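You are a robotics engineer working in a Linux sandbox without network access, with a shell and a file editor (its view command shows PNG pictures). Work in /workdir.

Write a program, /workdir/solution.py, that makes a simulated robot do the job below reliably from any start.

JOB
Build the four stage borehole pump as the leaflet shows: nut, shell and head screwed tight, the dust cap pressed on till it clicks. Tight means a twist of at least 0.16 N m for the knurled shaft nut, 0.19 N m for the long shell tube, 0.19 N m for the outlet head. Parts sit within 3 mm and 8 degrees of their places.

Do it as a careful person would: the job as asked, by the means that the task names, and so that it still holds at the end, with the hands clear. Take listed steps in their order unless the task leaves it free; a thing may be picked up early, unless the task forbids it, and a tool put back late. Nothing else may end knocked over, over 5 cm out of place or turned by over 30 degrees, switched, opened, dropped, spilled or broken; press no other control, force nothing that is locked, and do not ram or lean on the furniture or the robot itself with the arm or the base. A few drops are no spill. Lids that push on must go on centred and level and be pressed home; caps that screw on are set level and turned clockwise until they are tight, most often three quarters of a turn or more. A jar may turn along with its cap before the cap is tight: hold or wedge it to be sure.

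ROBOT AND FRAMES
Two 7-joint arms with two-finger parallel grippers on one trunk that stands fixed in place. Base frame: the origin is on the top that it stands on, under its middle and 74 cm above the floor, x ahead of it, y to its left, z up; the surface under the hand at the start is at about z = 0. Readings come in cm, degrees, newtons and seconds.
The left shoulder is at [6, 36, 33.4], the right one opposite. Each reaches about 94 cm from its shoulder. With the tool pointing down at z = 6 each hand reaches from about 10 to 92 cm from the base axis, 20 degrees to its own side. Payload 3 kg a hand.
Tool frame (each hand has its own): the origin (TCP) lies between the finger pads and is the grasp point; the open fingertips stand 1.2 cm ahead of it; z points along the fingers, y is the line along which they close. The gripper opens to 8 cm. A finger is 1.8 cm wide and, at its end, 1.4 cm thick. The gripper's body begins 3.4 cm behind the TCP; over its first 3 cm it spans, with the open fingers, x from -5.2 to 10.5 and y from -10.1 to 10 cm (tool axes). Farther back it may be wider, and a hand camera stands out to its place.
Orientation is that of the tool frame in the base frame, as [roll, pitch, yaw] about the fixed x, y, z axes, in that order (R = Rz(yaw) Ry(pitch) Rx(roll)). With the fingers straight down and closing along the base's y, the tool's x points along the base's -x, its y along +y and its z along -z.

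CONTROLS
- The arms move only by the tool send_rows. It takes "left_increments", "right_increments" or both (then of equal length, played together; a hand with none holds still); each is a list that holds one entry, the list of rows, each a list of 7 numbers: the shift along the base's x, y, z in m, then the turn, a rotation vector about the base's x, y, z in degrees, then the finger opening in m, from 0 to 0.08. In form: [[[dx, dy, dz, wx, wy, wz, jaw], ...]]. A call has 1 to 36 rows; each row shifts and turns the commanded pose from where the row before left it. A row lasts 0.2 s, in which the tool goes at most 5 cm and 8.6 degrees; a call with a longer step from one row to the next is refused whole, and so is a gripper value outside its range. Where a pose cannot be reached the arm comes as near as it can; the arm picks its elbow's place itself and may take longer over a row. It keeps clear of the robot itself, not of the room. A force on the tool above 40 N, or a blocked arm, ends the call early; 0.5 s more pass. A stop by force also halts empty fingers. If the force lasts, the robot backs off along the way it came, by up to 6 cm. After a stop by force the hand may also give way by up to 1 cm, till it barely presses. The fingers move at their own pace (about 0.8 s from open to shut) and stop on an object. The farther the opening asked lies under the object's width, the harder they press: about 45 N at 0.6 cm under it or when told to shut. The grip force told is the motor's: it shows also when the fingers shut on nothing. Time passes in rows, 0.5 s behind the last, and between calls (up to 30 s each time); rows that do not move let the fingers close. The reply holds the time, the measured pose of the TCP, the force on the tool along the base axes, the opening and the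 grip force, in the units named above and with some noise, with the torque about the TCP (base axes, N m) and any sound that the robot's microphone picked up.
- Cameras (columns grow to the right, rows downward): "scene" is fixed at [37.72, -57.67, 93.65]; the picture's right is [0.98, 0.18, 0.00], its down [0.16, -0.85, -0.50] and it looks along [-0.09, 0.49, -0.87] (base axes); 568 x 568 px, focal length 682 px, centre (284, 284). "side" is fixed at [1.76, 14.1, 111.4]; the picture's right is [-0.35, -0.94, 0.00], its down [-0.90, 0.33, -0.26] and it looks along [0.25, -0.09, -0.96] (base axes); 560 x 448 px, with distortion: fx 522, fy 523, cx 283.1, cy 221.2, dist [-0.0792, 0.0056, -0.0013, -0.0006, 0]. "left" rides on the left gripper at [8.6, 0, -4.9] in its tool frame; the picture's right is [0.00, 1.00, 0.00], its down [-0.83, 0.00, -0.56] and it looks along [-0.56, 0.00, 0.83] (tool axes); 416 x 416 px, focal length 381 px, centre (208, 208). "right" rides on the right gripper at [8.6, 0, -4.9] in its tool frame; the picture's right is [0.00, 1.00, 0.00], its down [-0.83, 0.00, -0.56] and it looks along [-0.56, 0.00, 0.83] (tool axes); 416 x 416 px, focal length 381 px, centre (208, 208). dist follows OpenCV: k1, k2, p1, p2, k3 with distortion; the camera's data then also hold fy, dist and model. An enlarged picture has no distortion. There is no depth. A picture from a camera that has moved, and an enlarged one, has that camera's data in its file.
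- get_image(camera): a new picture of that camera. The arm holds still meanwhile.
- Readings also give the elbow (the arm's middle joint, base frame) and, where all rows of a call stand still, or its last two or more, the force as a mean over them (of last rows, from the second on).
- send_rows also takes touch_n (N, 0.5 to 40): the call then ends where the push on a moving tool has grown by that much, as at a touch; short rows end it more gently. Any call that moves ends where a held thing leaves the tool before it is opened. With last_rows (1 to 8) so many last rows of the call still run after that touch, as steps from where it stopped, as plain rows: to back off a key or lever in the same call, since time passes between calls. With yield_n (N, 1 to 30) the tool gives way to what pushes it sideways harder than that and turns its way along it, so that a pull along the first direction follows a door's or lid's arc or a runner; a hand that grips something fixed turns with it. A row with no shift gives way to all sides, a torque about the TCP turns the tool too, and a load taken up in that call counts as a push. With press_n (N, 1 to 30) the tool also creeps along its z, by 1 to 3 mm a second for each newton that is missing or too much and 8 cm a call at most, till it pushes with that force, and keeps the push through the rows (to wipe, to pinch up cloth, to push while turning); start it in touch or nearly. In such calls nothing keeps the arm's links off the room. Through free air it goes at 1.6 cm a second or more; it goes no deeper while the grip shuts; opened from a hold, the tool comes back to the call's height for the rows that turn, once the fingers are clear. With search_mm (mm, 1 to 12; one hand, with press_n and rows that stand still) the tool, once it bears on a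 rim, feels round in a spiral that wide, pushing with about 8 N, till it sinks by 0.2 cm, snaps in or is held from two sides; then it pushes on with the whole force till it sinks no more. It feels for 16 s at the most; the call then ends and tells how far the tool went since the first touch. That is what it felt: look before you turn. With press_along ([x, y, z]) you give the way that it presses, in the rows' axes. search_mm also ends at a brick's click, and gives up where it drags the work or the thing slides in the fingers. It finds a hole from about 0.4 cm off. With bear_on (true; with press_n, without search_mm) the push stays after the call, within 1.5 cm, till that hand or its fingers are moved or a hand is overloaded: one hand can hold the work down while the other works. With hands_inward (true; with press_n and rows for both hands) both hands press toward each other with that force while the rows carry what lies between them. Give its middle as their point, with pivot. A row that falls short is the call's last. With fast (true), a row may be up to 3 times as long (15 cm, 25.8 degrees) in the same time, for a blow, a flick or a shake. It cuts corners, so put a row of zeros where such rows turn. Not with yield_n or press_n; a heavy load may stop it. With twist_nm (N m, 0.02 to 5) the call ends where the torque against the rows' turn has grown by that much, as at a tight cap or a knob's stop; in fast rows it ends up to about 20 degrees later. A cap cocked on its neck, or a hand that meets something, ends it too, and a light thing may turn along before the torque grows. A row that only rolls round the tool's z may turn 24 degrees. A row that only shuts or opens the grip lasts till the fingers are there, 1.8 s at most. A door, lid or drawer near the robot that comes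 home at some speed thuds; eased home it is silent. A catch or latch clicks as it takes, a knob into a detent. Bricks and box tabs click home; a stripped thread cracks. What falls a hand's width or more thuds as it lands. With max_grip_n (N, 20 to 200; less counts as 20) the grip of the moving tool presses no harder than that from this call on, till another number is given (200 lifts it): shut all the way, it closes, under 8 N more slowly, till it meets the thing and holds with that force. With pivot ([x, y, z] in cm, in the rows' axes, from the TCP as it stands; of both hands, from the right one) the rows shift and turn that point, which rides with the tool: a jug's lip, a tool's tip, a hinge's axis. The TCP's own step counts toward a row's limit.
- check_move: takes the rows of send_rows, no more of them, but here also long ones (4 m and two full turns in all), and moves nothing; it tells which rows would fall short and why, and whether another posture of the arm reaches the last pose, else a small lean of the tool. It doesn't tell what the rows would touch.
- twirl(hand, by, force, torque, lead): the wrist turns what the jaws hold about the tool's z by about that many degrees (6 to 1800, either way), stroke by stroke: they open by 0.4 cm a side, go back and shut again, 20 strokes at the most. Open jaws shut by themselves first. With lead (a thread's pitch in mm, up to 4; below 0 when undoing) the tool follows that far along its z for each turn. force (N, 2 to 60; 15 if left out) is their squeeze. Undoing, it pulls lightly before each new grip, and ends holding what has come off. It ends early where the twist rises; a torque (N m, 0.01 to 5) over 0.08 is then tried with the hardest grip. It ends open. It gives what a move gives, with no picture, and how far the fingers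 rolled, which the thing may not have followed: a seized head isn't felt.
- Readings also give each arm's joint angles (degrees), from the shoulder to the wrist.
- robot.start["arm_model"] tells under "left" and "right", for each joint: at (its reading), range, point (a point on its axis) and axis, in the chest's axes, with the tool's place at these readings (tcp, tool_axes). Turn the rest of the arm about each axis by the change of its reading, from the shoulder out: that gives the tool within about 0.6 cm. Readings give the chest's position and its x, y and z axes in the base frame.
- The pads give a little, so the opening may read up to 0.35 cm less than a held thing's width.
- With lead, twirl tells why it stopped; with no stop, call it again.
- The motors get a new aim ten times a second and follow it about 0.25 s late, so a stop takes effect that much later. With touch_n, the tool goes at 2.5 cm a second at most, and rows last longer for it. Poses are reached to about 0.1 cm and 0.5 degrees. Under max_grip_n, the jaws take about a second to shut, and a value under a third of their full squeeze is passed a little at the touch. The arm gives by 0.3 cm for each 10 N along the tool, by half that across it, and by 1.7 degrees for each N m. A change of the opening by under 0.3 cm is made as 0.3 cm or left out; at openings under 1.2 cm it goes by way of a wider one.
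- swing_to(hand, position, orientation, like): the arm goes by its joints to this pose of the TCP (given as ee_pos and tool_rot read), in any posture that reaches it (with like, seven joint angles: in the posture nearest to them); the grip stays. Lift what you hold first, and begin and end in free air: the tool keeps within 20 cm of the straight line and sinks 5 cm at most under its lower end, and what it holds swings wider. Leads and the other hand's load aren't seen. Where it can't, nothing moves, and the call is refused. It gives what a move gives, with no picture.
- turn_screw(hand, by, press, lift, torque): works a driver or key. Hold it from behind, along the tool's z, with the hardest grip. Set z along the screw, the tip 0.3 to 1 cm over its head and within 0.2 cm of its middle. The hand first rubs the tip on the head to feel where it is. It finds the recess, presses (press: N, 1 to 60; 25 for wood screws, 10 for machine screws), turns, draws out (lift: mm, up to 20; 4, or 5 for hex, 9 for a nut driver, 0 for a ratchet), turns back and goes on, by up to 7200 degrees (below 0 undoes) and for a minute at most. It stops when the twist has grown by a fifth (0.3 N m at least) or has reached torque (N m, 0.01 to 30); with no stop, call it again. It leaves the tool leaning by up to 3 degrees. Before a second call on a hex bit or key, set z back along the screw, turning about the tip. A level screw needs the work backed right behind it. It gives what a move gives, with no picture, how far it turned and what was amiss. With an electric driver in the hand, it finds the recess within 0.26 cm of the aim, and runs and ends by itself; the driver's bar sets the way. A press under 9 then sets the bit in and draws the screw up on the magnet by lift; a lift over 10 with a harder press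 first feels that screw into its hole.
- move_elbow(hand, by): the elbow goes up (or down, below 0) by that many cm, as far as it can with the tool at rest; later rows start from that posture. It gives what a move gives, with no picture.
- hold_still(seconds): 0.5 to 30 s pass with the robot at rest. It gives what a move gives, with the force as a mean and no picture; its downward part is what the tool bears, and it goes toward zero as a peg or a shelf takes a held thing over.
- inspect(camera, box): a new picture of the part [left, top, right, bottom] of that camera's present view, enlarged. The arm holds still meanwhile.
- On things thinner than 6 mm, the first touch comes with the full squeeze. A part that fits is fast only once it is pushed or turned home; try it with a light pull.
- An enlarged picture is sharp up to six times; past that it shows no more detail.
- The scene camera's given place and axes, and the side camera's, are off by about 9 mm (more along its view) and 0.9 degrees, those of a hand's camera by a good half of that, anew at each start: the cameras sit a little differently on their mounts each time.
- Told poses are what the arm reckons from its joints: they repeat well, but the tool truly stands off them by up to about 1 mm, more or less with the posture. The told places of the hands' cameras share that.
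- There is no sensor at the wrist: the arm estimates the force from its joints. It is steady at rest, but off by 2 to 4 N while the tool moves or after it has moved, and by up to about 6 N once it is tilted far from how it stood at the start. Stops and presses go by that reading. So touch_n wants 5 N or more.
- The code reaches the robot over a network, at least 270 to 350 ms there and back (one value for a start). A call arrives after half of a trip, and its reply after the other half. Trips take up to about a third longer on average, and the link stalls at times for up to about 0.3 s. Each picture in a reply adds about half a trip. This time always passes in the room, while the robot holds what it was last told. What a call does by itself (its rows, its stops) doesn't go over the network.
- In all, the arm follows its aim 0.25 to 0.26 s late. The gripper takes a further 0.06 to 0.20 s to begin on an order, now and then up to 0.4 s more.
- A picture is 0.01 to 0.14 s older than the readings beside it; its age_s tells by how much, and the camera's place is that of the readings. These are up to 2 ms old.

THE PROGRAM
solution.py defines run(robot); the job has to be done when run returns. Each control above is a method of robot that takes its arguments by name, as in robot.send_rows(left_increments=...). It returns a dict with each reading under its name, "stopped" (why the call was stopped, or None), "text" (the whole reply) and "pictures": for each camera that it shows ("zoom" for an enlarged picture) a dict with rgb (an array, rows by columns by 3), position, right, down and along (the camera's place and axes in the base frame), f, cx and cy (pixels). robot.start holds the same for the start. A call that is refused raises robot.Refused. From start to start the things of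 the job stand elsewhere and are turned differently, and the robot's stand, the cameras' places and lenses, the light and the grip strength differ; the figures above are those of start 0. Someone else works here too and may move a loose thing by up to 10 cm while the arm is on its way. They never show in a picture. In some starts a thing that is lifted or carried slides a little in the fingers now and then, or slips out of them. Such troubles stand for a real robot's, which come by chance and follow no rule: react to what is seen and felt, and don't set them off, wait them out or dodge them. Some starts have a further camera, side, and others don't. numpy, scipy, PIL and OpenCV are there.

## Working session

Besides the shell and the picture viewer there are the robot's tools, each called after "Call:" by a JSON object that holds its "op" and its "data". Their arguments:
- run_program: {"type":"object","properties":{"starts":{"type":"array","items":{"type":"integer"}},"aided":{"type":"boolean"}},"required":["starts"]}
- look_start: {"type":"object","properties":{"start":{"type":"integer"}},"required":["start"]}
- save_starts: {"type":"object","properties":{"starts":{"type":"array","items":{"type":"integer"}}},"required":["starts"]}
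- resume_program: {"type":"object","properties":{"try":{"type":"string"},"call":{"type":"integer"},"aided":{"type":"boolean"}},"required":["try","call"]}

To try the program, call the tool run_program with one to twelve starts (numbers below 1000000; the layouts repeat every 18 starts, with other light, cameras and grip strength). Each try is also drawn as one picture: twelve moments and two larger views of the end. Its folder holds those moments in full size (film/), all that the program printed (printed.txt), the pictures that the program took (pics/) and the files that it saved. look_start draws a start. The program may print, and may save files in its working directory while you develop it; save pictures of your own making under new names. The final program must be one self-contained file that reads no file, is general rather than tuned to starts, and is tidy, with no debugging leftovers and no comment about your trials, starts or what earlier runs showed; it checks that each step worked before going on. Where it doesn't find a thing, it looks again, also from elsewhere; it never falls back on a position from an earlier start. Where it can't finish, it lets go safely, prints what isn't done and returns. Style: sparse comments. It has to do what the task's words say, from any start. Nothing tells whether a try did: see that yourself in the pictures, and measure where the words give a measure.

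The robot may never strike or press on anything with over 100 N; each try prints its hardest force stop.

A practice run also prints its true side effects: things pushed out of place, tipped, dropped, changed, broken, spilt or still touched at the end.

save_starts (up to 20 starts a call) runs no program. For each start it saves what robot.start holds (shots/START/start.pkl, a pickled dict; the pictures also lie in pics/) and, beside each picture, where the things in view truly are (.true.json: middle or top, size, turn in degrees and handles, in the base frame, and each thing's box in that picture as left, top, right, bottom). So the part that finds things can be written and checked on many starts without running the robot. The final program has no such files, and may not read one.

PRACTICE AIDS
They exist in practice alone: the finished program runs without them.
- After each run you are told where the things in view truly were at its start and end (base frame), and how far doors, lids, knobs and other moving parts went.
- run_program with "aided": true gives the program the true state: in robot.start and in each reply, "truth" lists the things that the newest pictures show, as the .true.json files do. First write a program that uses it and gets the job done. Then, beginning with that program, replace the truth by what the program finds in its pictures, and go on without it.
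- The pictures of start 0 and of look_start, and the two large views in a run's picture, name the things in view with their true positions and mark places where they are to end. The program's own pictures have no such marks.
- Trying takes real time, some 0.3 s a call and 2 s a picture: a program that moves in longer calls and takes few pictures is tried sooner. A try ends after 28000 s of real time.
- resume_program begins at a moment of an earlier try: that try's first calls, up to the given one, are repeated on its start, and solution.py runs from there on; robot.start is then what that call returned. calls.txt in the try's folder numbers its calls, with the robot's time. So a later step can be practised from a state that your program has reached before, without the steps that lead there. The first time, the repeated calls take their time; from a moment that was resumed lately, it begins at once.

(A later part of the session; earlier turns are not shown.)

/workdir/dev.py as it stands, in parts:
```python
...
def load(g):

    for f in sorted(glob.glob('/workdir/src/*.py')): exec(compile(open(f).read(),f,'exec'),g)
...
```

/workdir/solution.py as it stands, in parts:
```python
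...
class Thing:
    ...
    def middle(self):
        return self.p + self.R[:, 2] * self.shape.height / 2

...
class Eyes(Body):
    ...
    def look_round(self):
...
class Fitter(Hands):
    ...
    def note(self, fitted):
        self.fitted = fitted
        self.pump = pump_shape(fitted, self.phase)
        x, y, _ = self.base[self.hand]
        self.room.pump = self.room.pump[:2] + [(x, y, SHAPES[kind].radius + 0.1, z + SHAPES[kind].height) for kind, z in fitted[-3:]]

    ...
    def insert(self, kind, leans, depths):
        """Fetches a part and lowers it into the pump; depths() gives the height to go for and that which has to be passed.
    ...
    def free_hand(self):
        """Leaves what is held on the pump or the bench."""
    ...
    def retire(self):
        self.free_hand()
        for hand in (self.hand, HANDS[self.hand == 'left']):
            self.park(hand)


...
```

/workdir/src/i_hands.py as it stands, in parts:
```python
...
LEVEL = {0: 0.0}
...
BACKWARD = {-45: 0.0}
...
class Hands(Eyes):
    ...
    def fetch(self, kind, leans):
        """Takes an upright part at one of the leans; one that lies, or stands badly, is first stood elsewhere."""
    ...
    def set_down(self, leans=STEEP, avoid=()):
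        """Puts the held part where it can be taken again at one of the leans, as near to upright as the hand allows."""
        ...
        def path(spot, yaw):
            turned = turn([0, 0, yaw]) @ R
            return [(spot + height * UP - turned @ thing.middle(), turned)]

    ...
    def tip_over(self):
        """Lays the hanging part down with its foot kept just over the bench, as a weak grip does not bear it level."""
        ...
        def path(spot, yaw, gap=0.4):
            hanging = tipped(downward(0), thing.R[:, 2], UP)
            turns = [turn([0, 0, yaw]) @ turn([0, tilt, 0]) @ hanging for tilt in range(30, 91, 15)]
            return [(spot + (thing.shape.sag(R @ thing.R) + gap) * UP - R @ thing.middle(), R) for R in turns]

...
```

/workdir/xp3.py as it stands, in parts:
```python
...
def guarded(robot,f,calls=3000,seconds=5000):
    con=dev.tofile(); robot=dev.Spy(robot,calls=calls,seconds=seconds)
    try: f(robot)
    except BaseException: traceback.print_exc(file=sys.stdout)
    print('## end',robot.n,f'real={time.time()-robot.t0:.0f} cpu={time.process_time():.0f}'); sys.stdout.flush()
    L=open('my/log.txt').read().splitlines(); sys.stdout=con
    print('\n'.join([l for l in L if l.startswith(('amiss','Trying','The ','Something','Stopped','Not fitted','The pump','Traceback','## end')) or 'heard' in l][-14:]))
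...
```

```bash
cd /workdir && cat > keep/tip.py <<'E'
import sys; sys.path.insert(0,'/workdir')
import dev; dev.load(globals()); exec(open('/workdir/xp3.py').read())
def trial(robot):
    b=Fitter(robot); b.look_round(); b.note([])
    for n in range(3):
        try:
            b.robot.tag='tube'
            b.fetch('tube',BACKWARD); print('## tipping',n,b.hand); b.tip_over(); t=b.room.things[-1]; print('## laid',t.middle(),t.R[:,2])
        except Trouble as e:
            print('Trying again',e); b.free_hand()
    b.fetch('tube',LEVEL); b.set_down(); b.retire()
def run(robot): guarded(robot,trial)
E
cp keep/tip.py solution.py; sed -n '/def tip_over/,$p' src/i_hands.py
```

```text
    def tip_over(self):
        """Lays the hanging part down with its foot kept just over the bench, as a weak grip does not bear it level."""
        hand, thing = self.hand, self.held

        def path(spot, yaw, gap=0.4):
            hanging = tipped(downward(0), thing.R[:, 2], UP)
            turns = [turn([0, 0, yaw]) @ turn([0, tilt, 0]) @ hanging for tilt in range(30, 91, 15)]
            return [(spot + (thing.shape.sag(R @ thing.R) + gap) * UP - R @ thing.middle(), R) for R in turns]

        self.in_hand(self.snap(hand))
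        again = functools.cache(lambda spot, yaw: self.retaking_cost(self.left_at(*path(spot, yaw, 0)[-1], True), STEEP))
        spot, yaw, above = self.place_for(path, thing.shape.height / 2, again)
        if self.carry(above):
            self.in_hand(self.snap(hand))
            if any(self.line(hand, p, R, 1.0, touch_n=15) for p, R in path(spot, yaw)) and self.holds():
                raise Trouble(f'the {thing.kind} does not tip over')
        if not self.holds():
            return self.search(thing.kind, self.give_up())
        p, R = path(spot, yaw, 0)[-1]
        self.leave(self.left_at(p, R, True), p, R, 0.6)
```

Call:
{"op": "run_program", "data": {"starts": [235,217,210,200,77,213], "aided": true}}

```text
start 235: the program ran to its end; ended at 511 s after 250 calls; force stops 0; side effects: none; picture: runs/061_start235/film.png
truly, at the start (base frame, cm): strainer sleeve middle [32.8, 7.2, 1.4], turned 2.0 degrees; stage bowl middle [21.5, -3.1, 0.8], turned -86.0 degrees; stage impeller middle [28.6, -9.3, 0.9], turned -58.0 degrees; diffuser plate middle [12.3, 6.1, 0.5], turned 83.0 degrees; stage bowl middle [20.9, 13.2, 0.8], turned -121.0 degrees; stage impeller middle [24.7, -28.8, 0.9], turned -66.0 degrees; diffuser plate middle [11.2, 18.3, 0.5], turned 33.0 degrees; stage bowl middle [22.8, 23.1, 0.8], turned 79.0 degrees; stage impeller middle [35.7, -32.5, 0.9], turned -47.0 degrees; diffuser plate middle [45.1, -43.7, 0.5], turned 41.0 degrees; stage bowl middle [32.3, 16.0, 0.8], turned 177.0 degrees; stage impeller middle [19.0, -35.9, 0.9], turned -164.0 degrees; diffuser plate middle [45.5, -21.5, 0.5], turned 111.0 degrees; top bearing middle [20.4, -13.6, 0.7], turned -29.0 degrees; check valve middle [18.4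, -23.1, 2.1], turned 140.0 degrees; knurled shaft nut middle [38.9, 6.2, 0.6], turned 20.0 degrees
truly, at the end (base frame, cm): strainer sleeve middle [32.8, 7.2, 1.4], turned 2.0 degrees; stage bowl middle [21.5, -3.1, 0.8], turned -86.0 degrees; stage impeller middle [28.6, -9.3, 0.9], turned -58.0 degrees; diffuser plate middle [12.3, 6.1, 0.5], turned 83.0 degrees; stage bowl middle [20.9, 13.2, 0.8], turned -121.0 degrees; stage impeller middle [24.7, -28.8, 0.9], turned -66.0 degrees; diffuser plate middle [11.2, 18.3, 0.5], turned 33.0 degrees; stage bowl middle [22.8, 23.1, 0.8], turned 79.0 degrees; stage impeller middle [35.7, -32.5, 0.9], turned -47.0 degrees; diffuser plate middle [45.1, -43.7, 0.5], turned 41.0 degrees; stage bowl middle [32.3, 16.0, 0.8], turned 177.0 degrees; stage impeller middle [19.0, -35.9, 0.9], turned -164.0 degrees; diffuser plate middle [45.5, -21.5, 0.5], turned 111.0 degrees; top bearing middle [20.4, -13.6, 0.7], turned -29.0 degrees; check valve middle [18.4, -23.1, 2.1], turned 140.0 degrees; knurled shaft nut middle [38.9, 6.2, 0.6], turned 20.0 degrees
## end 250 real=546 cpu=98

start 217: the program ran to its end; ended at 544 s after 264 calls; force stops 0; side effects: none; picture: runs/061_start217/film.png
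truly, at the start (base frame, cm): strainer sleeve middle [32.8, 7.2, 1.4], turned 2.0 degrees; stage bowl middle [21.5, -3.1, 0.8], turned -86.0 degrees; stage impeller middle [28.6, -9.3, 0.9], turned -58.0 degrees; diffuser plate middle [12.3, 6.1, 0.5], turned 83.0 degrees; stage bowl middle [20.9, 13.2, 0.8], turned -121.0 degrees; stage impeller middle [24.7, -28.8, 0.9], turned -66.0 degrees; diffuser plate middle [11.2, 18.3, 0.5], turned 33.0 degrees; stage bowl middle [22.8, 23.1, 0.8], turned 79.0 degrees; stage impeller middle [35.7, -32.5, 0.9], turned -47.0 degrees; diffuser plate middle [45.1, -43.7, 0.5], turned 41.0 degrees; stage bowl middle [32.3, 16.0, 0.8], turned 177.0 degrees; stage impeller middle [19.0, -35.9, 0.9], turned -164.0 degrees; diffuser plate middle [45.5, -21.5, 0.5], turned 111.0 degrees; top bearing middle [20.4, -13.6, 0.7], turned -29.0 degrees; check valve middle [18.4, -23.1, 2.1], turned 140.0 degrees; knurled shaft nut middle [38.9, 6.2, 0.6], turned 20.0 degrees
truly, at the end (base frame, cm): strainer sleeve middle [32.8, 7.2, 1.4], turned 2.0 degrees; stage bowl middle [21.5, -3.1, 0.8], turned -86.0 degrees; stage impeller middle [28.6, -9.3, 0.9], turned -58.0 degrees; diffuser plate middle [12.3, 6.1, 0.5], turned 83.0 degrees; stage bowl middle [20.9, 13.2, 0.8], turned -121.0 degrees; stage impeller middle [24.7, -28.8, 0.9], turned -66.0 degrees; diffuser plate middle [11.2, 18.3, 0.5], turned 33.0 degrees; stage bowl middle [22.8, 23.1, 0.8], turned 79.0 degrees; stage impeller middle [35.7, -32.5, 0.9], turned -47.0 degrees; diffuser plate middle [45.1, -43.7, 0.5], turned 41.0 degrees; stage bowl middle [32.3, 16.0, 0.8], turned 177.0 degrees; stage impeller middle [19.0, -35.9, 0.9], turned -164.0 degrees;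 diffuser plate middle [45.5, -21.5, 0.5], turned 111.0 degrees; top bearing middle [20.4, -13.6, 0.7], turned -29.0 degrees; check valve middle [18.4, -23.1, 2.1], turned 140.0 degrees; knurled shaft nut middle [38.9, 6.2, 0.6], turned 20.0 degrees
The tube did not stay in the fingers.
## end 264 real=578 cpu=101

start 210: the program ran to its end; ended at 510 s after 248 calls; force stops 0; side effects: none; picture: runs/061_start210/film.png
truly, at the start (base frame, cm): strainer sleeve middle [15.6, 12.0, 1.4], turned 138.0 degrees; stage bowl middle [13.9, -4.1, 0.8], turned 14.0 degrees; stage impeller middle [49.4, 4.6, 0.9], turned 57.0 degrees; diffuser plate middle [23.0, 45.1, 0.5], turned -48.0 degrees; stage bowl middle [46.0, 51.6, 0.8], turned 179.0 degrees; stage impeller middle [24.1, -13.5, 0.9], turned 170.0 degrees; diffuser plate middle [48.0, 17.2, 0.5], turned -167.0 degrees; stage bowl middle [19.4, 24.0, 0.8], turned 173.0 degrees; stage impeller middle [41.8, -14.3, 0.9], turned -170.0 degrees; diffuser plate middle [10.4, -15.2, 0.5], turned -21.0 degrees; stage bowl middle [32.2, 40.4, 0.8], turned 87.0 degrees; stage impeller middle [21.6, 2.1, 0.9], turned 52.0 degrees; diffuser plate middle [32.8, -14.3, 0.5], turned -28.0 degrees; top bearing middle [32.0, 19.6, 0.7], turned 56.0 degrees; check valve middle [23.6, -20.8, 2.1], turned 56.0 degrees; knurled shaft nut middle [38.4, 26.5, 0.6], turned -106.0 degrees
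truly, at the end (base frame, cm): strainer sleeve middle [15.6, 12.0, 1.4], turned 138.0 degrees; stage bowl middle [13.9, -4.1, 0.8], turned 14.0 degrees; stage impeller middle [49.4, 4.6, 0.9], turned 57.0 degrees; diffuser plate middle [23.0, 45.1, 0.5], turned -48.0 degrees; stage bowl middle [46.0, 51.6, 0.8], turned 179.0 degrees; stage impeller middle [24.1, -13.5, 0.9], turned 170.0 degrees; diffuser plate middle [48.0, 17.2, 0.5], turned -167.0 degrees; stage bowl middle [19.4, 24.0, 0.8], turned 173.0 degrees; stage impeller middle [41.8, -14.3, 0.9], turned -170.0 degrees; diffuser plate middle [10.4, -15.2, 0.5], turned -21.0 degrees; stage bowl middle [32.2, 40.4, 0.8], turned 87.0 degrees; stage impeller middle [21.6, 2.1, 0.9], turned 52.0 degrees; diffuser plate middle [32.8, -14.3, 0.5], turned -28.0 degrees; top bearing middle [32.0, 19.6, 0.7], turned 56.0 degrees; check valve middle [23.6, -20.8, 2.1], turned 56.0 degrees; knurled shaft nut middle [38.4, 26.5, 0.6], turned -106.0 degrees
## end 248 real=592 cpu=111

start 200: the program ran to its end; ended at 521 s after 244 calls; force stops 0; side effects: none; picture: runs/061_start200/film.png
truly, at the start (base frame, cm): strainer sleeve middle [45.0, 16.4, 1.4], turned -25.0 degrees; stage bowl middle [37.5, -15.0, 0.8], turned -173.0 degrees; stage impeller middle [48.2, 7.1, 0.9], turned -45.0 degrees; diffuser plate middle [18.1, 14.0, 0.5], turned -101.0 degrees; stage bowl middle [32.1, 13.7, 0.8], turned -161.0 degrees; stage impeller middle [44.6, -24.3, 0.9], turned 128.0 degrees; diffuser plate middle [23.9, 29.0, 0.5], turned 62.0 degrees; stage bowl middle [7.7, 19.4, 0.8], turned 169.0 degrees; stage impeller middle [48.6, -6.9, 0.9], turned 140.0 degrees; diffuser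 plate middle [10.8, -18.8, 0.5], turned -47.0 degrees; stage bowl middle [55.5, 27.2, 0.8], turned 91.0 degrees; stage impeller middle [44.2, -34.3, 0.9], turned 6.0 degrees; diffuser plate middle [17.1, -5.9, 0.5], turned 138.0 degrees; top bearing middle [46.3, -15.7, 0.7], turned 139.0 degrees; check valve middle [25.7, -6.4, 2.1], turned -83.0 degrees; knurled shaft nut middle [43.7, 26.2, 0.6], turned -17.0 degrees
truly, at the end (base frame, cm): strainer sleeve middle [45.0, 16.4, 1.4], turned -25.0 degrees; stage bowl middle [37.5, -15.0, 0.8], turned -173.0 degrees; stage impeller middle [48.2, 7.1, 0.9], turned -45.0 degrees; diffuser plate middle [18.1, 14.0, 0.5], turned -101.0 degrees; stage bowl middle [32.1, 13.7, 0.8], turned -161.0 degrees; stage impeller middle [44.6, -24.3, 0.9], turned 128.0 degrees; diffuser plate middle [23.9, 29.0, 0.5], turned 62.0 degrees; stage bowl middle [7.7, 19.4, 0.8], turned 169.0 degrees; stage impeller middle [48.6, -6.9, 0.9], turned 140.0 degrees; diffuser plate middle [10.8, -18.8, 0.5], turned -47.0 degrees; stage bowl middle [55.5, 27.2, 0.8], turned 91.0 degrees; stage impeller middle [44.2, -34.3, 0.9], turned 6.0 degrees; diffuser plate middle [17.1, -5.9, 0.5], turned 138.0 degrees; top bearing middle [46.3, -15.7, 0.7], turned 139.0 degrees; check valve middle [25.7, -6.4, 2.1], turned -83.0 degrees; knurled shaft nut middle [43.7, 26.2, 0.6], turned -17.0 degrees
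## end 244 real=579 cpu=107

start 77: the program ran to its end; ended at 482 s after 243 calls; force stops 0; side effects: none; picture: runs/061_start77/film.png
truly, at the start (base frame, cm): strainer sleeve middle [47.1, 12.6, 1.4], turned -50.0 degrees; stage bowl middle [54.6, 43.5, 0.8], turned 147.0 degrees; stage impeller middle [10.7, 24.8, 0.9], turned 9.0 degrees; diffuser plate middle [36.6, 30.8, 0.5], turned 59.0 degrees; stage bowl middle [21.1, 19.7, 0.8], turned -93.0 degrees; stage impeller middle [40.4, -15.1, 0.9], turned -32.0 degrees; diffuser plate middle [23.8, 39.3, 0.5], turned -135.0 degrees; stage bowl middle [19.3, 31.5, 0.8], turned 8.0 degrees; stage impeller middle [8.7, 12.0, 0.9], turned 3.0 degrees; diffuser plate middle [29.8, 20.3, 0.5], turned 109.0 degrees; stage bowl middle [45.1, 27.4, 0.8], turned -133.0 degrees; stage impeller middle [28.5, -3.3, 0.9], turned 43.0 degrees; diffuser plate middle [20.9, -10.0, 0.5], turned 111.0 degrees; top bearing middle [40.4, -7.1, 0.7], turned 4.0 degrees; check valve middle [44.2, -24.6, 2.1], turned -16.0 degrees; knurled shaft nut middle [39.5, -1.1, 0.6], turned 35.0 degrees
truly, at the end (base frame, cm): strainer sleeve middle [47.1, 12.6, 1.4], turned -50.0 degrees; stage bowl middle [54.6, 43.5, 0.8], turned 147.0 degrees; stage impeller middle [10.7, 24.8, 0.9], turned 9.0 degrees; diffuser plate middle [36.6, 30.8, 0.5], turned 59.0 degrees; stage bowl middle [21.1, 19.7, 0.8], turned -93.0 degrees; stage impeller middle [40.4, -15.1, 0.9], turned -32.0 degrees; diffuser plate middle [23.8, 39.3, 0.5], turned -135.0 degrees; stage bowl middle [19.3, 31.5, 0.8], turned 8.0 degrees; stage impeller middle [8.7, 12.0, 0.9], turned 3.0 degrees; diffuser plate middle [29.8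, 20.3, 0.5], turned 109.0 degrees; stage bowl middle [45.1, 27.4, 0.8], turned -133.0 degrees; stage impeller middle [28.5, -3.3, 0.9], turned 43.0 degrees; diffuser plate middle [20.9, -10.0, 0.5], turned 111.0 degrees; top bearing middle [40.4, -7.1, 0.7], turned 4.0 degrees; check valve middle [44.2, -24.6, 2.1], turned -16.0 degrees; knurled shaft nut middle [39.5, -1.1, 0.6], turned 35.0 degrees
## end 243 real=511 cpu=92

start 213: the program ran to its end; ended at 329 s after 170 calls; force stops 0; side effects: none; picture: runs/061_start213/film.png
truly, at the start (base frame, cm): strainer sleeve middle [23.6, 6.7, 1.4], turned 149.0 degrees; stage bowl middle [29.6, 15.8, 0.8], turned -138.0 degrees; stage impeller middle [36.7, -28.9, 0.9], turned -27.0 degrees; diffuser plate middle [48.8, 23.4, 0.5], turned 95.0 degrees; stage bowl middle [10.2, 15.6, 0.8], turned -173.0 degrees; stage impeller middle [29.2, -9.8, 0.9], turned -164.0 degrees; diffuser plate middle [36.4, 30.3, 0.5], turned 95.0 degrees; stage bowl middle [25.5, 23.8, 0.8], turned 91.0 degrees; stage impeller middle [38.6, -37.6, 0.9], turned 11.0 degrees; diffuser plate middle [47.7, 14.7, 0.5], turned 107.0 degrees; stage bowl middle [31.0, 47.1, 0.8], turned 22.0 degrees; stage impeller middle [26.8, -1.9, 0.9], turned 49.0 degrees; diffuser plate middle [28.1, -19.8, 0.5], turned -60.0 degrees; top bearing middle [49.1, 4.7, 0.7], turned -138.0 degrees; check valve middle [12.4, -15.3, 2.1], turned 12.0 degrees; knurled shaft nut middle [17.5, 20.6, 0.6], turned 38.0 degrees
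truly, at the end (base frame, cm): strainer sleeve middle [23.6, 6.7, 1.4], turned 149.0 degrees; stage bowl middle [29.6, 15.8, 0.8], turned -138.0 degrees; stage impeller middle [36.7, -28.9, 0.9], turned -27.0 degrees; diffuser plate middle [48.8, 23.4, 0.5], turned 95.0 degrees; stage bowl middle [10.2, 15.6, 0.8], turned -173.0 degrees; stage impeller middle [29.2, -9.8, 0.9], turned -164.0 degrees; diffuser plate middle [36.4, 30.3, 0.5], turned 95.0 degrees; stage bowl middle [25.5, 23.8, 0.8], turned 91.0 degrees; stage impeller middle [38.6, -37.6, 0.9], turned 11.0 degrees; diffuser plate middle [47.7, 14.7, 0.5], turned 107.0 degrees; stage bowl middle [31.0, 47.1, 0.8], turned 22.0 degrees; stage impeller middle [26.8, -1.9, 0.9], turned 49.0 degrees; diffuser plate middle [28.1, -19.8, 0.5], turned -60.0 degrees; top bearing middle [49.1, 4.7, 0.7], turned -138.0 degrees; check valve middle [12.4, -15.3, 2.1], turned 12.0 degrees; knurled shaft nut middle [17.5, 20.6, 0.6], turned 38.0 degrees
Trying again no place for the tube
Trying again no place for the tube
Trying again no place for the tube
## end 170 real=345 cpu=52
```

```bash
cd /workdir; ls; ls keep src; wc -l src/* keep/sol_c.py; ls runs | tail -20
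```

```text
__pycache__
build.py
dev.py
ed.py
ev.sh
fake.py
keep
kin.py
lg.sh
lib.py
mont.py
pics
runs
shots
show.py
solution.py
src
start0
v
vis.py
xp.py
xp2.py
xp3.py
keep:
cal.pkl
cap_probe.py
drop.py
flip_probe.py
full.py
layouts.pkl
probe.py
sol_a.py
sol_b.py
sol_c.py
src_035
src_044
src_a
src_b
src_c
things.pkl
tip.py

src:
a_head.py
b_arm.py
c_room.py
d_fit.py
e_parts.py
f_bot.py
g_find.py
h_eyes.py
i_hands.py
j_job.py
    59 src/a_head.py
   164 src/b_arm.py
    92 src/c_room.py
   192 src/d_fit.py
   104 src/e_parts.py
   238 src/f_bot.py
   233 src/g_find.py
   210 src/h_eyes.py
   434 src/i_hands.py
   420 src/j_job.py
  2077 keep/sol_c.py
  4223 total
058_start229
059_start230
059_start231
059_start232
059_start233
059_start234
059_start235
059_start236
059_start237
059_start238
059_start239
059_start240
059_start241
060_start235
061_start200
061_start210
061_start213
061_start217
061_start235
061_start77
```

```bash
cd /workdir; diff -r keep/src_c src | head -300
```

```text
diff -r keep/src_c/b_arm.py src/b_arm.py
153a154,163
>     def trace(self, q, poses):
>         """Postures on straight ways through several poses; None if out of reach."""
>         way = np.array([q])
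>         for p, R in poses:
>             leg = self.follow(way[-1], p, R)
>             if leg is None:
>                 return None
>             way = np.vstack([way, leg[1:]])
>         return way
> 
diff -r keep/src_c/i_hands.py src/i_hands.py
256a257,260
>         def loosely(tilts):
>             fits = [fit([edges], [0, 0, 0, 0, tilt, 0], [0.5, 0.05, 0.5, 1, 8, 8], reaches) for tilt in tilts]
>             return max(fits, key=lambda result: result[1])
> 
260,261c264,266
<         slid, better = max((fit([edges], [0, 0, 0, 0, tilt, 0], [0.5, 0.05, 0.5, 1, 8, 8], reaches)
<                             for tilt in np.linspace(-18, 18, 5 + 2 * int(neck / 4))), key=lambda result: result[1])
---
>         slid, better = loosely(np.linspace(-18, 18, 5 + 2 * int(neck / 4)))
>         if thing.kind == 'tube' and max(support, better) < 0.35:
>             slid, better = loosely(np.arange(-90, 91, 5))
280,281c285,286
<     def way_to(self, pose, depth, at_pump, surcharge=lambda yaw: 0):
<         """The handiest way to lower the hand by depth to pose(yaw), as (cost, yaw, posture at its top), or None."""
---
>     def way_to(self, path, depth, at_pump, surcharge=lambda yaw: 0):
>         """The handiest way down by depth and on through the poses path(yaw), as (cost, yaw, posture at its top), or None."""
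285,287c290,291
<             p, R = pose(yaw)
<             p = p + depth * UP
<             postures, costs = self.postures(hand, p, R, 0.2)
---
>             poses = path(yaw)
>             postures, costs = self.postures(hand, poses[0][0] + depth * UP, poses[0][1], 0.2)
289c293
<                 way = arm.follow(q, p - depth * UP, R) if cost < limit else None
---
>                 way = arm.trace(q, poses) if cost < limit else None
334,335c338,339
<     def landing(self, tilt):
<         """The hand's turn that brings the held part nearest to a tilt on the bench, the height of the part's middle, and the miss."""
---
>     def landing(self):
>         """The hand's turn that brings the held part nearest to upright on the bench, the height of the part's middle, and the miss."""
342c346
<             return R, sag + drop, abs(np.degrees(np.arccos(np.clip(R[2] @ thing.R[:, 2], -1, 1))) - tilt) + 25 * drop
---
>             return R, sag + drop, np.degrees(np.arccos(np.clip(R[2] @ thing.R[:, 2], -1, 1))) + 25 * drop
348c352
<     def left_at(self, p, R, reversed_):
---
>     def left_at(self, p, R, reversed_=False):
363,372c367,368
<     def set_down(self, tilt=0, leans=STEEP, avoid=()):
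<         """Puts the held part where it can be taken again at one of the leans, as near to a tilt as the hand allows."""
<         hand, thing = self.hand, self.held
< 
<         def pose(yaw):
<             turned = turn([0, 0, yaw]) @ R
<             return spot + height * UP - turned @ thing.middle(), turned
< 
<         self.in_hand(self.snap(hand))
<         R, height, miss = self.landing(tilt)
---
>     def place_for(self, path, radius, surcharge, avoid=()):
>         """The handiest free spot for the poses path(spot, yaw), with that yaw and the posture above."""
374,376c370,371
<         for rank, spot in enumerate(self.free_spots(max(thing.shape.radius, thing.shape.height / 2 * (tilt + miss > 10)), avoid)):
<             again = functools.cache(lambda yaw: self.retaking_cost(self.left_at(*pose(yaw), tilt > 0), leans) if miss < 3 else 0)
<             way = self.way_to(pose, 5, False, lambda yaw: again(yaw * (tilt > 0)))
---
>         for rank, spot in enumerate(map(tuple, self.free_spots(radius, avoid))):
>             way = self.way_to(functools.partial(path, spot), 5, False, functools.partial(surcharge, spot))
381,382c376,399
<             raise Trouble(f'no place for the {thing.kind}')
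<         _, spot, yaw, above = min(ways, key=lambda way: way[0])
---
>             raise Trouble(f'no place for the {self.held.kind}')
>         print('place for', self.held.kind, [np.round(v, 1).tolist() for v in min(ways, key=lambda way: way[0])], 'of', rank + 1)  # dev
>         return min(ways, key=lambda way: way[0])[1:]
> 
>     def leave(self, thing, p, R, sink):
>         """Lets go at a tool pose, or where the bench is felt on the way to sink below it; thing is the part as it then rests."""
>         self.line(self.hand, p - sink * UP, R, 0.2, touch_n=6)
>         self.let_go(opening_for(self.span))
>         self.line(self.hand, p + 5 * UP, step=1.0)
>         self.room.things.append(thing)
> 
>     def set_down(self, leans=STEEP, avoid=()):
>         """Puts the held part where it can be taken again at one of the leans, as near to upright as the hand allows."""
>         hand, thing = self.hand, self.held
> 
>         def path(spot, yaw):
>             turned = turn([0, 0, yaw]) @ R
>             return [(spot + height * UP - turned @ thing.middle(), turned)]
> 
>         self.in_hand(self.snap(hand))
>         R, height, miss = self.landing()
>         again = functools.cache(lambda spot: self.retaking_cost(self.left_at(*path(spot, 0)[0]), leans) if miss < 3 else 0)
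>         radius = max(thing.shape.radius, thing.shape.height / 2 * (miss > 10))
>         spot, yaw, above = self.place_for(path, radius, lambda spot, _: again(spot), avoid)
385,387c402,404
<             R, height, miss = self.landing(tilt)
<             p, R = pose(yaw)
<             print('set down', thing.kind, spot, 'tilt', round(np.degrees(np.arccos(np.clip(R[2] @ thing.R[:, 2], -1, 1)))), 'miss', round(miss, 1), 'cost', round(_, 1))  # dev
---
>             R, height, miss = self.landing()
>             p, R = path(spot, yaw)[0]
>             print('set down', thing.kind, 'miss', round(miss, 1))  # dev
391,395c408,409
<         self.line(hand, p - 0.6 * (miss < 3) * UP, R, 0.2, touch_n=6)
<         thing = self.left_at(p, R, tilt > 0)
<         self.let_go(opening_for(self.span))
<         self.line(hand, p + 5 * UP, step=1.0)
<         self.room.things.append(thing)
---
>         thing = self.left_at(p, R)
>         self.leave(thing, p, R, 0.6 * (miss < 3))
397a412,432
> 
>     def tip_over(self):
>         """Lays the hanging part down with its foot kept just over the bench, as a weak grip does not bear it level."""
>         hand, thing = self.hand, self.held
> 
>         def path(spot, yaw, gap=0.4):
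>             hanging = tipped(downward(0), thing.R[:, 2], UP)
>             turns = [turn([0, 0, yaw]) @ turn([0, tilt, 0]) @ hanging for tilt in range(30, 91, 15)]
>             return [(spot + (thing.shape.sag(R @ thing.R) + gap) * UP - R @ thing.middle(), R) for R in turns]
> 
>         self.in_hand(self.snap(hand))
>         again = functools.cache(lambda spot, yaw: self.retaking_cost(self.left_at(*path(spot, yaw, 0)[-1], True), STEEP))
>         spot, yaw, above = self.place_for(path, thing.shape.height / 2, again)
>         if self.carry(above):
>             self.in_hand(self.snap(hand))
>             if any(self.line(hand, p, R, 1.0, touch_n=15) for p, R in path(spot, yaw)) and self.holds():
>                 raise Trouble(f'the {thing.kind} does not tip over')
>         if not self.holds():
>             return self.search(thing.kind, self.give_up())
>         p, R = path(spot, yaw, 0)[-1]
>         self.leave(self.left_at(p, R, True), p, R, 0.6)
diff -r keep/src_c/j_job.py src/j_job.py
86c86
<         return self.way_to(lambda yaw: self.pose_for(self.base[self.hand] + low * UP, yaw), top - low, True)
---
>         return self.way_to(lambda yaw: [self.pose_for(self.base[self.hand] + low * UP, yaw)], top - low, True)
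334c334
<         self.set_down(90)
---
>         self.tip_over()
```

```bash
cd /workdir; for s in 235 217 213; do echo "=== $s"; grep -E '## |place for|in hand tube|located tube|>>|Trouble|trouble|no place' runs/061_start$s/my/log.txt | cut -c1-190 | head -48; done
```

```text
=== 235
      >> head pan, tilt: [-5.7, 68.7]
      >> head pan, tilt: [-5.7, 68.7]
      >> head pan, tilt: [-5.7, 68.7]
      >> head pan, tilt: [-5.7, 68.7]
      >> head pan, tilt: [-5.7, 68.7]
      >> head pan, tilt: [-5.7, 68.7]
      >> head pan, tilt: [-5.7, 68.7]
      >> head pan, tilt: [-5.7, 68.7]
      >> head pan, tilt: [-5.7, 68.7]
      >> head pan, tilt: [-5.7, 68.7]
      >> head pan, tilt: [-5.7, 68.7]
      >> head pan, tilt: [-5.7, 68.7]
      >> head pan, tilt: [-5.7, 68.7]
      >> head pan, tilt: [-5.7, 68.7]
      >> head pan, tilt: [-5.7, 68.7]
      >> head pan, tilt: [-5.7, 68.7]
      >> head pan, tilt: [-5.7, 68.7]
      >> head pan, tilt: [-5.7, 68.7]
      >> head pan, tilt: [-5.7, 68.7]
      >> head pan, tilt: [-5.7, 68.7]
      >> head pan, tilt: [-5.7, 68.7]
      >> head pan, tilt: [-5.7, 68.7]
      >> head pan, tilt: [-5.7, 68.7]
      >> head pan, tilt: [-5.7, 68.7]
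      >> head pan, tilt: [-5.7, 68.7]
      >> head pan, tilt: [-5.7, 68.7]
      >> head pan, tilt: [-5.7, 68.7]
      >> head pan, tilt: [-5.7, 68.7]
      >> head pan, tilt: [-5.7, 68.7]
      >> head pan, tilt: [-5.7, 68.7]
      >> head pan, tilt: [-5.7, 68.7]
      >> head pan, tilt: [-5.7, 68.7]
      >> head pan, tilt: [-5.7, 68.7]
      >> head pan, tilt: [-5.7, 68.7]
      >> head pan, tilt: [-5.7, 68.7]
      >> head pan, tilt: [-5.7, 68.7]
      >> head pan, tilt: [-5.7, 68.7]
      >> head pan, tilt: [-5.7, 68.7]
      >> head pan, tilt: [-5.7, 68.7]
      >> head pan, tilt: [-5.7, 68.7]
      >> head pan, tilt: [-5.7, 68.7]
      >> head pan, tilt: [-5.7, 68.7]
located tube [44.09 29.75  2.72] [ 0.03 -0.12 -0.02] 0.6
      >> head pan, tilt: [-5.7, 68.7]
      >> head pan, tilt: [-5.7, 68.7]
      >> head pan, tilt: [-5.7, 68.7]
      >> head pan, tilt: [-5.7, 68.7]
      >> head pan, tilt: [-5.7, 68.7]
=== 217
located tube [44.03 29.96  2.73] [ 0.02  0.13 -0.01] 0.55
      >> stopped in row 4 (right hand): the held thing left the tool; the commanded pose is now the measured one
located tube [44.4  29.67  2.74] [ 0.02  0.04 -0.  ] 0.53
in hand tube [-0.05  0.   -0.07 -0.05  7.24  0.  ] 0.72
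place for tube [0.7, [30.0, -44.0, 0.0], 340, [-17.0, 15.0, -2.1, 136.1, 1.1, 99.6, 0.0]] of 1
in hand tube [ 0.01  0.    0.    0.04  0.26 -0.  ] 0.69
      >> stopped in row 9 (right hand): the force on the tool changed by as much as was asked; the commanded pose now lies on the row's line, as far along as the tool got
located tube [ 29.78 -43.8    6.67] [-0.22  0.2  -0.03] 0.68
## tipping 0 right
in hand tube [ 0.09  0.01 -0.02  0.21  0.11 -0.  ] 0.76
place for tube [4.0, [38.0, 32.0, 0.0], 240, [65.6, 55.3, -1.6, 54.2, 2.4, 85.6, -176.0]] of 4
in hand tube [ 0.03 -0.   -0.01 -0.02 -0.17 -0.  ] 0.73
      >> stopped in row 5 (right hand): the force on the tool changed by as much as was asked; the commanded pose now lies on the row's line, as far along as the tool got
## laid [38.   32.    2.74] [ 0.5   0.87 -0.  ]
located tube [37.89 31.97  2.75] [-0.11 -0.03  0.01] 0.69
in hand tube [ 0.01 -0.01 -0.03 -0.   -0.43 -0.  ] 0.76
place for tube [1.5, [38.0, 28.0, 0.0], 0, [-2.1, 37.8, 10.2, 110.4, 7.1, 121.8, 10.0]] of 1
in hand tube [ 0.    0.   -0.   -0.   -0.29  0.  ] 0.82
      >> stopped in row 9 (left hand): the force on the tool changed by as much as was asked; the commanded pose now lies on the row's line, as far along as the tool got
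located tube [37.69 28.    6.66] [-0.31  0.   -0.04] 0.56
## tipping 1 left
in hand tube [ 0.22 -0.   -0.06 -0.26  0.1   0.01] 0.75
place for tube [3.9, [46.0, 32.0, 0.0], 280, [5.9, -7.5, 1.2, 155.4, 29.3, 31.1, -98.0]] of 4
in hand tube [ 0.02 -0.   -0.01 -0.03 -0.16 -0.  ] 0.82
      >> stopped in row 5 (left hand): the force on the tool changed by as much as was asked; the commanded pose now lies on the row's line, as far along as the tool got
## laid [46.   32.    2.74] [-0.17  0.98 -0.  ]
located tube [46.31 31.8   2.77] [ 0.31 -0.2   0.03] 0.69
in hand tube [-0.   -0.01 -0.07 -0.04 10.22 -0.  ] 0.74
place for tube [1.0, [38.0, 28.0, 0.0], 0, [5.3, 30.3, 2.8, 115.8, 8.1, 113.2, 6.0]] of 1
in hand tube [ 0.    0.   -0.    0.    0.12  0.  ] 0.8
      >> stopped in row 8 (left hand): the force on the tool changed by as much as was asked; the commanded pose now lies on the row's line, as far along as the tool got
located tube [37.74 28.05  6.67] [-0.26  0.05 -0.03] 0.49
## tipping 2 left
in hand tube [ 0.21 -0.01 -0.05  0.11 -0.03  0.01] 0.79
place for tube [3.9, [46.0, 32.0, 0.0], 280, [5.7, -7.6, 1.5, 155.6, 29.3, 30.7, -98.0]] of 4
in hand tube [ 0.02 -0.   -0.   -0.07 -0.19 -0.  ] 0.81
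      >> stopped in row 4 (left hand): the force on the tool changed by as much as was asked; the commanded pose now lies on the row's line, as far along as the tool got
## laid [46.   32.    2.74] [-0.17  0.98 -0.  ]
located tube [46.33 31.74  2.77] [ 0.33 -0.26  0.03] 0.69
in hand tube [-0.03 -0.02 -0.08  0.02  8.39 -0.15] 0.67
place for tube [1.3, [38.0, 28.0, 0.0], 0, [5.4, 31.5, 2.7, 114.9, 8.2, 114.8, 6.0]] of 1
in hand tube [-0.    0.   -0.    0.01 -0.03 -0.  ] 0.74
      >> stopped in row 8 (left hand): the force on the tool changed by as much as was asked; the commanded pose now lies on the row's line, as far along as the tool got
located tube [37.42 28.14  6.65] [-0.58  0.14 -0.05] 0.62
in hand tube [-0.07  0.01 -0.11  0.01  0.2   0.  ] 0.77
place for tube [2.3, [38.0, -24.0, 0.0], 280, [18.5, -17.7, 2.6, 166.1, 1.1, 31.5, 100.0]] of 2
in hand tube [ 0.02 -0.01 -0.02 -0.06 -0.1   0.03] 0.7
      >> stopped in row 8 (right hand): the force on the tool changed by as much as was asked; the commanded pose now lies on the row's line, as far along as the tool got
=== 213
located tube [41.08 43.51  2.73] [ 0.17  0.05 -0.01] 0.67
in hand tube [ 0.13  0.   -0.03 -0.01  0.18 -0.  ] 0.73
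place for tube [0.9, [38.0, -20.0, 0.0], 220, [30.3, 10.3, 0.0, 131.6, -6.9, 82.9, -186.0]] of 1
in hand tube [-0.02 -0.    0.   -0.11 -0.16  0.  ] 0.8
      >> stopped in row 9 (right hand): the force on the tool changed by as much as was asked; the commanded pose now lies on the row's line, as far along as the tool got
located tube [ 37.85 -20.01   6.67] [-0.15 -0.01 -0.03] 0.52
## tipping 0 right
in hand tube [ 0.23 -0.01 -0.06  0.26  0.24  0.13] 0.66
Trying again no place for the tube
in hand tube [ 0.    0.   -0.    0.05  0.01 -0.  ] 0.67
place for tube [0.6, [38.0, -20.0, 0.0], 200, [18.9, 10.9, 5.9, 130.8, 2.4, 83.5, -176.0]] of 1
in hand tube [-0.03  0.01  0.01  0.1   0.27 -0.  ] 0.76
      >> stopped in row 10 (right hand): the force on the tool changed by as much as was asked; the commanded pose now lies on the row's line, as far along as the tool got
located tube [ 37.87 -20.05   6.7 ] [-0.13 -0.05  0.  ] 0.62
## tipping 1 right
in hand tube [ 0.08 -0.01 -0.02  0.24 -0.03 -0.  ] 0.68
Trying again no place for the tube
in hand tube [ 0.01  0.   -0.    0.03 -0.05 -0.  ] 0.68
place for tube [0.6, [38.0, -20.0, 0.0], 200, [18.8, 10.9, 6.1, 130.8, 2.4, 83.2, -176.0]] of 1
in hand tube [-0.    0.01  0.    0.11  0.13  0.  ] 0.79
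      >> stopped in row 8 (right hand): the force on the tool changed by as much as was asked; the commanded pose now lies on the row's line, as far along as the tool got
located tube [ 37.79 -20.2    6.67] [-0.21 -0.2  -0.03] 0.55
## tipping 2 right
in hand tube [ 0.24  0.   -0.06  0.01 -0.01  0.12] 0.69
Trying again no place for the tube
in hand tube [ 0.02  0.   -0.    0.01 -0.12 -0.  ] 0.7
place for tube [0.6, [38.0, -20.0, 0.0], 220, [30.4, 10.2, -0.1, 131.6, -6.9, 82.7, -186.0]] of 1
in hand tube [ 0.02  0.   -0.01  0.03 -0.18 -0.  ] 0.84
      >> stopped in row 10 (right hand): the force on the tool changed by as much as was asked; the commanded pose now lies on the row's line, as far along as the tool got
located tube [ 37.9  -19.83   6.66] [-0.1   0.17 -0.04] 0.58
in hand tube [ 0.   -0.   -0.07  0.14  0.23 -0.01] 0.75
place for tube [0.7, [46.0, 40.0, 0.0], 280, [-5.1, -7.6, -0.7, 155.6, 0.2, 31.8, -86.0]] of 1
in hand tube [-0.01 -0.01 -0.01 -0.08  0.04  1.29] 0.77
      >> stopped in row 8 (left hand): the force on the tool changed by as much as was asked; the commanded pose now lies on the row's line, as far along as the tool got
## end 170 real=345 cpu=52
```

```bash
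cd /workdir; cat keep/tip.py | tail -70; sed -n 280,434p src/i_hands.py
```

```text
import sys; sys.path.insert(0,'/workdir')
import dev; dev.load(globals()); exec(open('/workdir/xp3.py').read())
def trial(robot):
    b=Fitter(robot); b.look_round(); b.note([])
    for n in range(3):
        try:
            b.robot.tag='tube'
            b.fetch('tube',BACKWARD); print('## tipping',n,b.hand); b.tip_over(); t=b.room.things[-1]; print('## laid',t.middle(),t.R[:,2])
        except Trouble as e:
            print('Trying again',e); b.free_hand()
    b.fetch('tube',LEVEL); b.set_down(); b.retire()
def run(robot): guarded(robot,trial)
        if thing.kind == 'impeller':
            x, y, _ = R @ thing.R[:, 0]
            R = turn([0, 0, wrap(self.base_yaw + self.phase - np.degrees(np.arctan2(y, x)), 60)]) @ R
        return foot - R @ thing.p, R

    def way_to(self, path, depth, at_pump, surcharge=lambda yaw: 0):
        """The handiest way down by depth and on through the poses path(yaw), as (cost, yaw, posture at its top), or None."""
        hand, best, limit = self.hand, None, np.inf
        arm = self.arms[hand]
        for yaw in range(0, 360, 20):
            poses = path(yaw)
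            postures, costs = self.postures(hand, poses[0][0] + depth * UP, poses[0][1], 0.2)
            for q, cost in zip(postures[:6:2], costs[:6:2] + np.abs(postures[:6:2] - self.joints(hand)).max(1) / 150):
                way = arm.trace(q, poses) if cost < limit else None
                if way is not None and self.sweep_gap(way, at_pump) > (0.5 if at_pump else 0.2):
                    cost += strain(arm, way[-1]) / 2 + surcharge(yaw)
                    if cost < limit:
                        best, limit = (cost, yaw, q), cost
        return best

    def sweep_gap(self, way, at_pump):
        """Clearance of the arm without its load; at the pump the hand may come near to that."""
        pump, load = self.room.pump, self.load[self.hand]
        self.room.pump, self.load[self.hand] = [(*pump[0][:2], 0, 0)] if at_pump else pump, None
        gap = self.gaps(self.hand, way)[0].min()
        self.room.pump, self.load[self.hand] = pump, load
        return gap

    def carry(self, q):
        """Takes the held part to a posture; tells whether it is still in hand."""
        try:
            self.travel(self.hand, q)
        except Trouble:
            if self.holds():
                raise
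        return self.holds()

    def let_go(self, opening):
        self.grip(self.hand, opening)
        self.held = self.load[self.hand] = None

    def give_up(self):
        """Opens and lifts a hand that has lost its part; returns where that happened."""
        print(f'The {self.held.kind} slipped out on the way.')
        self.let_go(opening_for(self.span))
        self.line(self.hand, self.aim[self.hand][0] + 5 * UP, touch_n=9)
        return self.pose(self.hand)[0]

    def free_spots(self, radius, avoid):
        """Free places of the bench, the handiest first."""
        spots = np.array([[x, y, 0.0] for x in range(22, 50, 4) for y in range(-44, 45, 4)])
        balls = np.column_stack([spots + 3 * UP, np.full(len(spots), radius)])
        free = np.minimum.reduce([self.room.loose_gaps(balls), self.room.fixed_gaps(balls) - 4, self.room.stand_gaps(balls) - 8])
        for place in avoid:
            free = np.minimum(free, np.linalg.norm(spots - place, axis=1) - 20)
        handy = np.minimum(free, 8) - np.linalg.norm(spots - [38, 0.6 * self.arms[self.hand].shoulder[1], 0], axis=1) / 6
        return spots[[i for i in np.argsort(-handy) if free[i] > 2][:40]]

    def landing(self):
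        """The hand's turn that brings the held part nearest to upright on the bench, the height of the part's middle, and the miss."""
        thing, balls = self.held, hand_balls(self.span)
        spare = np.where(np.arange(len(balls)) < len(HAND_BALLS), 0.45, 0.0)

        def option(R):
            sag = thing.shape.sag(R @ thing.R)
            drop = max(((thing.middle() - balls[:, :3]) @ R[2] + balls[:, 3] + spare).max() - sag, 0)
            return R, sag + drop, np.degrees(np.arccos(np.clip(R[2] @ thing.R[:, 2], -1, 1))) + 25 * drop

        turns = [downward(0, lean) for lean in range(-60, 96)]
        turns += [tipped(R, thing.R[:, 2], UP) for R in turns if R[2] @ thing.R[:, 2] > 0.99]
        return min(map(option, turns), key=lambda option: option[2])

    def left_at(self, p, R, reversed_=False):
        """The held part as it rests when let go at a tool pose; of one that is being reversed, the far end is the top."""
        held = self.held
        thing = Thing(held.kind, p + R @ held.p, R @ held.R)
        thing.either_way = held.either_way and not reversed_
        if reversed_:
            thing.swap_ends()
        return thing

    def retaking_cost(self, thing, leans):
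        load, self.load[self.hand] = self.load[self.hand], None
        choice = self.choose([thing], leans)
        self.load[self.hand] = load
        return choice[1].cost if choice else 12

    def place_for(self, path, radius, surcharge, avoid=()):
        """The handiest free spot for the poses path(spot, yaw), with that yaw and the posture above."""
        ways = []
        for rank, spot in enumerate(map(tuple, self.free_spots(radius, avoid))):
            way = self.way_to(functools.partial(path, spot), 5, False, functools.partial(surcharge, spot))
            ways += [(way[0] + rank / 10, spot, *way[1:])] if way else []
            if ways and min(way[0] for way in ways) < 3.5 + rank / 5:
                break
        if not ways:
            raise Trouble(f'no place for the {self.held.kind}')
        print('place for', self.held.kind, [np.round(v, 1).tolist() for v in min(ways, key=lambda way: way[0])], 'of', rank + 1)  # dev
        return min(ways, key=lambda way: way[0])[1:]

    def leave(self, thing, p, R, sink):
        """Lets go at a tool pose, or where the bench is felt on the way to sink below it; thing is the part as it then rests."""
        self.line(self.hand, p - sink * UP, R, 0.2, touch_n=6)
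        self.let_go(opening_for(self.span))
        self.line(self.hand, p + 5 * UP, step=1.0)
        self.room.things.append(thing)

    def set_down(self, leans=STEEP, avoid=()):
        """Puts the held part where it can be taken again at one of the leans, as near to upright as the hand allows."""
        hand, thing = self.hand, self.held

        def path(spot, yaw):
            turned = turn([0, 0, yaw]) @ R
            return [(spot + height * UP - turned @ thing.middle(), turned)]

        self.in_hand(self.snap(hand))
        R, height, miss = self.landing()
        again = functools.cache(lambda spot: self.retaking_cost(self.left_at(*path(spot, 0)[0]), leans) if miss < 3 else 0)
        radius = max(thing.shape.radius, thing.shape.height / 2 * (miss > 10))
        spot, yaw, above = self.place_for(path, radius, lambda spot, _: again(spot), avoid)
        if self.carry(above):
            self.in_hand(self.snap(hand))
            R, height, miss = self.landing()
            p, R = path(spot, yaw)[0]
            print('set down', thing.kind, 'miss', round(miss, 1))  # dev
            self.line(hand, p + 1.2 * UP, R, 1.0, touch_n=9)
        if not self.holds():
            return self.search(thing.kind, self.give_up())
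        thing = self.left_at(p, R)
        self.leave(thing, p, R, 0.6 * (miss < 3))
        if miss >= 3:
            self.look_again(thing)

    def tip_over(self):
        """Lays the hanging part down with its foot kept just over the bench, as a weak grip does not bear it level."""
        hand, thing = self.hand, self.held

        def path(spot, yaw, gap=0.4):
            hanging = tipped(downward(0), thing.R[:, 2], UP)
            turns = [turn([0, 0, yaw]) @ turn([0, tilt, 0]) @ hanging for tilt in range(30, 91, 15)]
            return [(spot + (thing.shape.sag(R @ thing.R) + gap) * UP - R @ thing.middle(), R) for R in turns]

        self.in_hand(self.snap(hand))
        again = functools.cache(lambda spot, yaw: self.retaking_cost(self.left_at(*path(spot, yaw, 0)[-1], True), STEEP))
        spot, yaw, above = self.place_for(path, thing.shape.height / 2, again)
        if self.carry(above):
            self.in_hand(self.snap(hand))
            if any(self.line(hand, p, R, 1.0, touch_n=15) for p, R in path(spot, yaw)) and self.holds():
                raise Trouble(f'the {thing.kind} does not tip over')
        if not self.holds():
            return self.search(thing.kind, self.give_up())
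        p, R = path(spot, yaw, 0)[-1]
        self.leave(self.left_at(p, R, True), p, R, 0.6)
```

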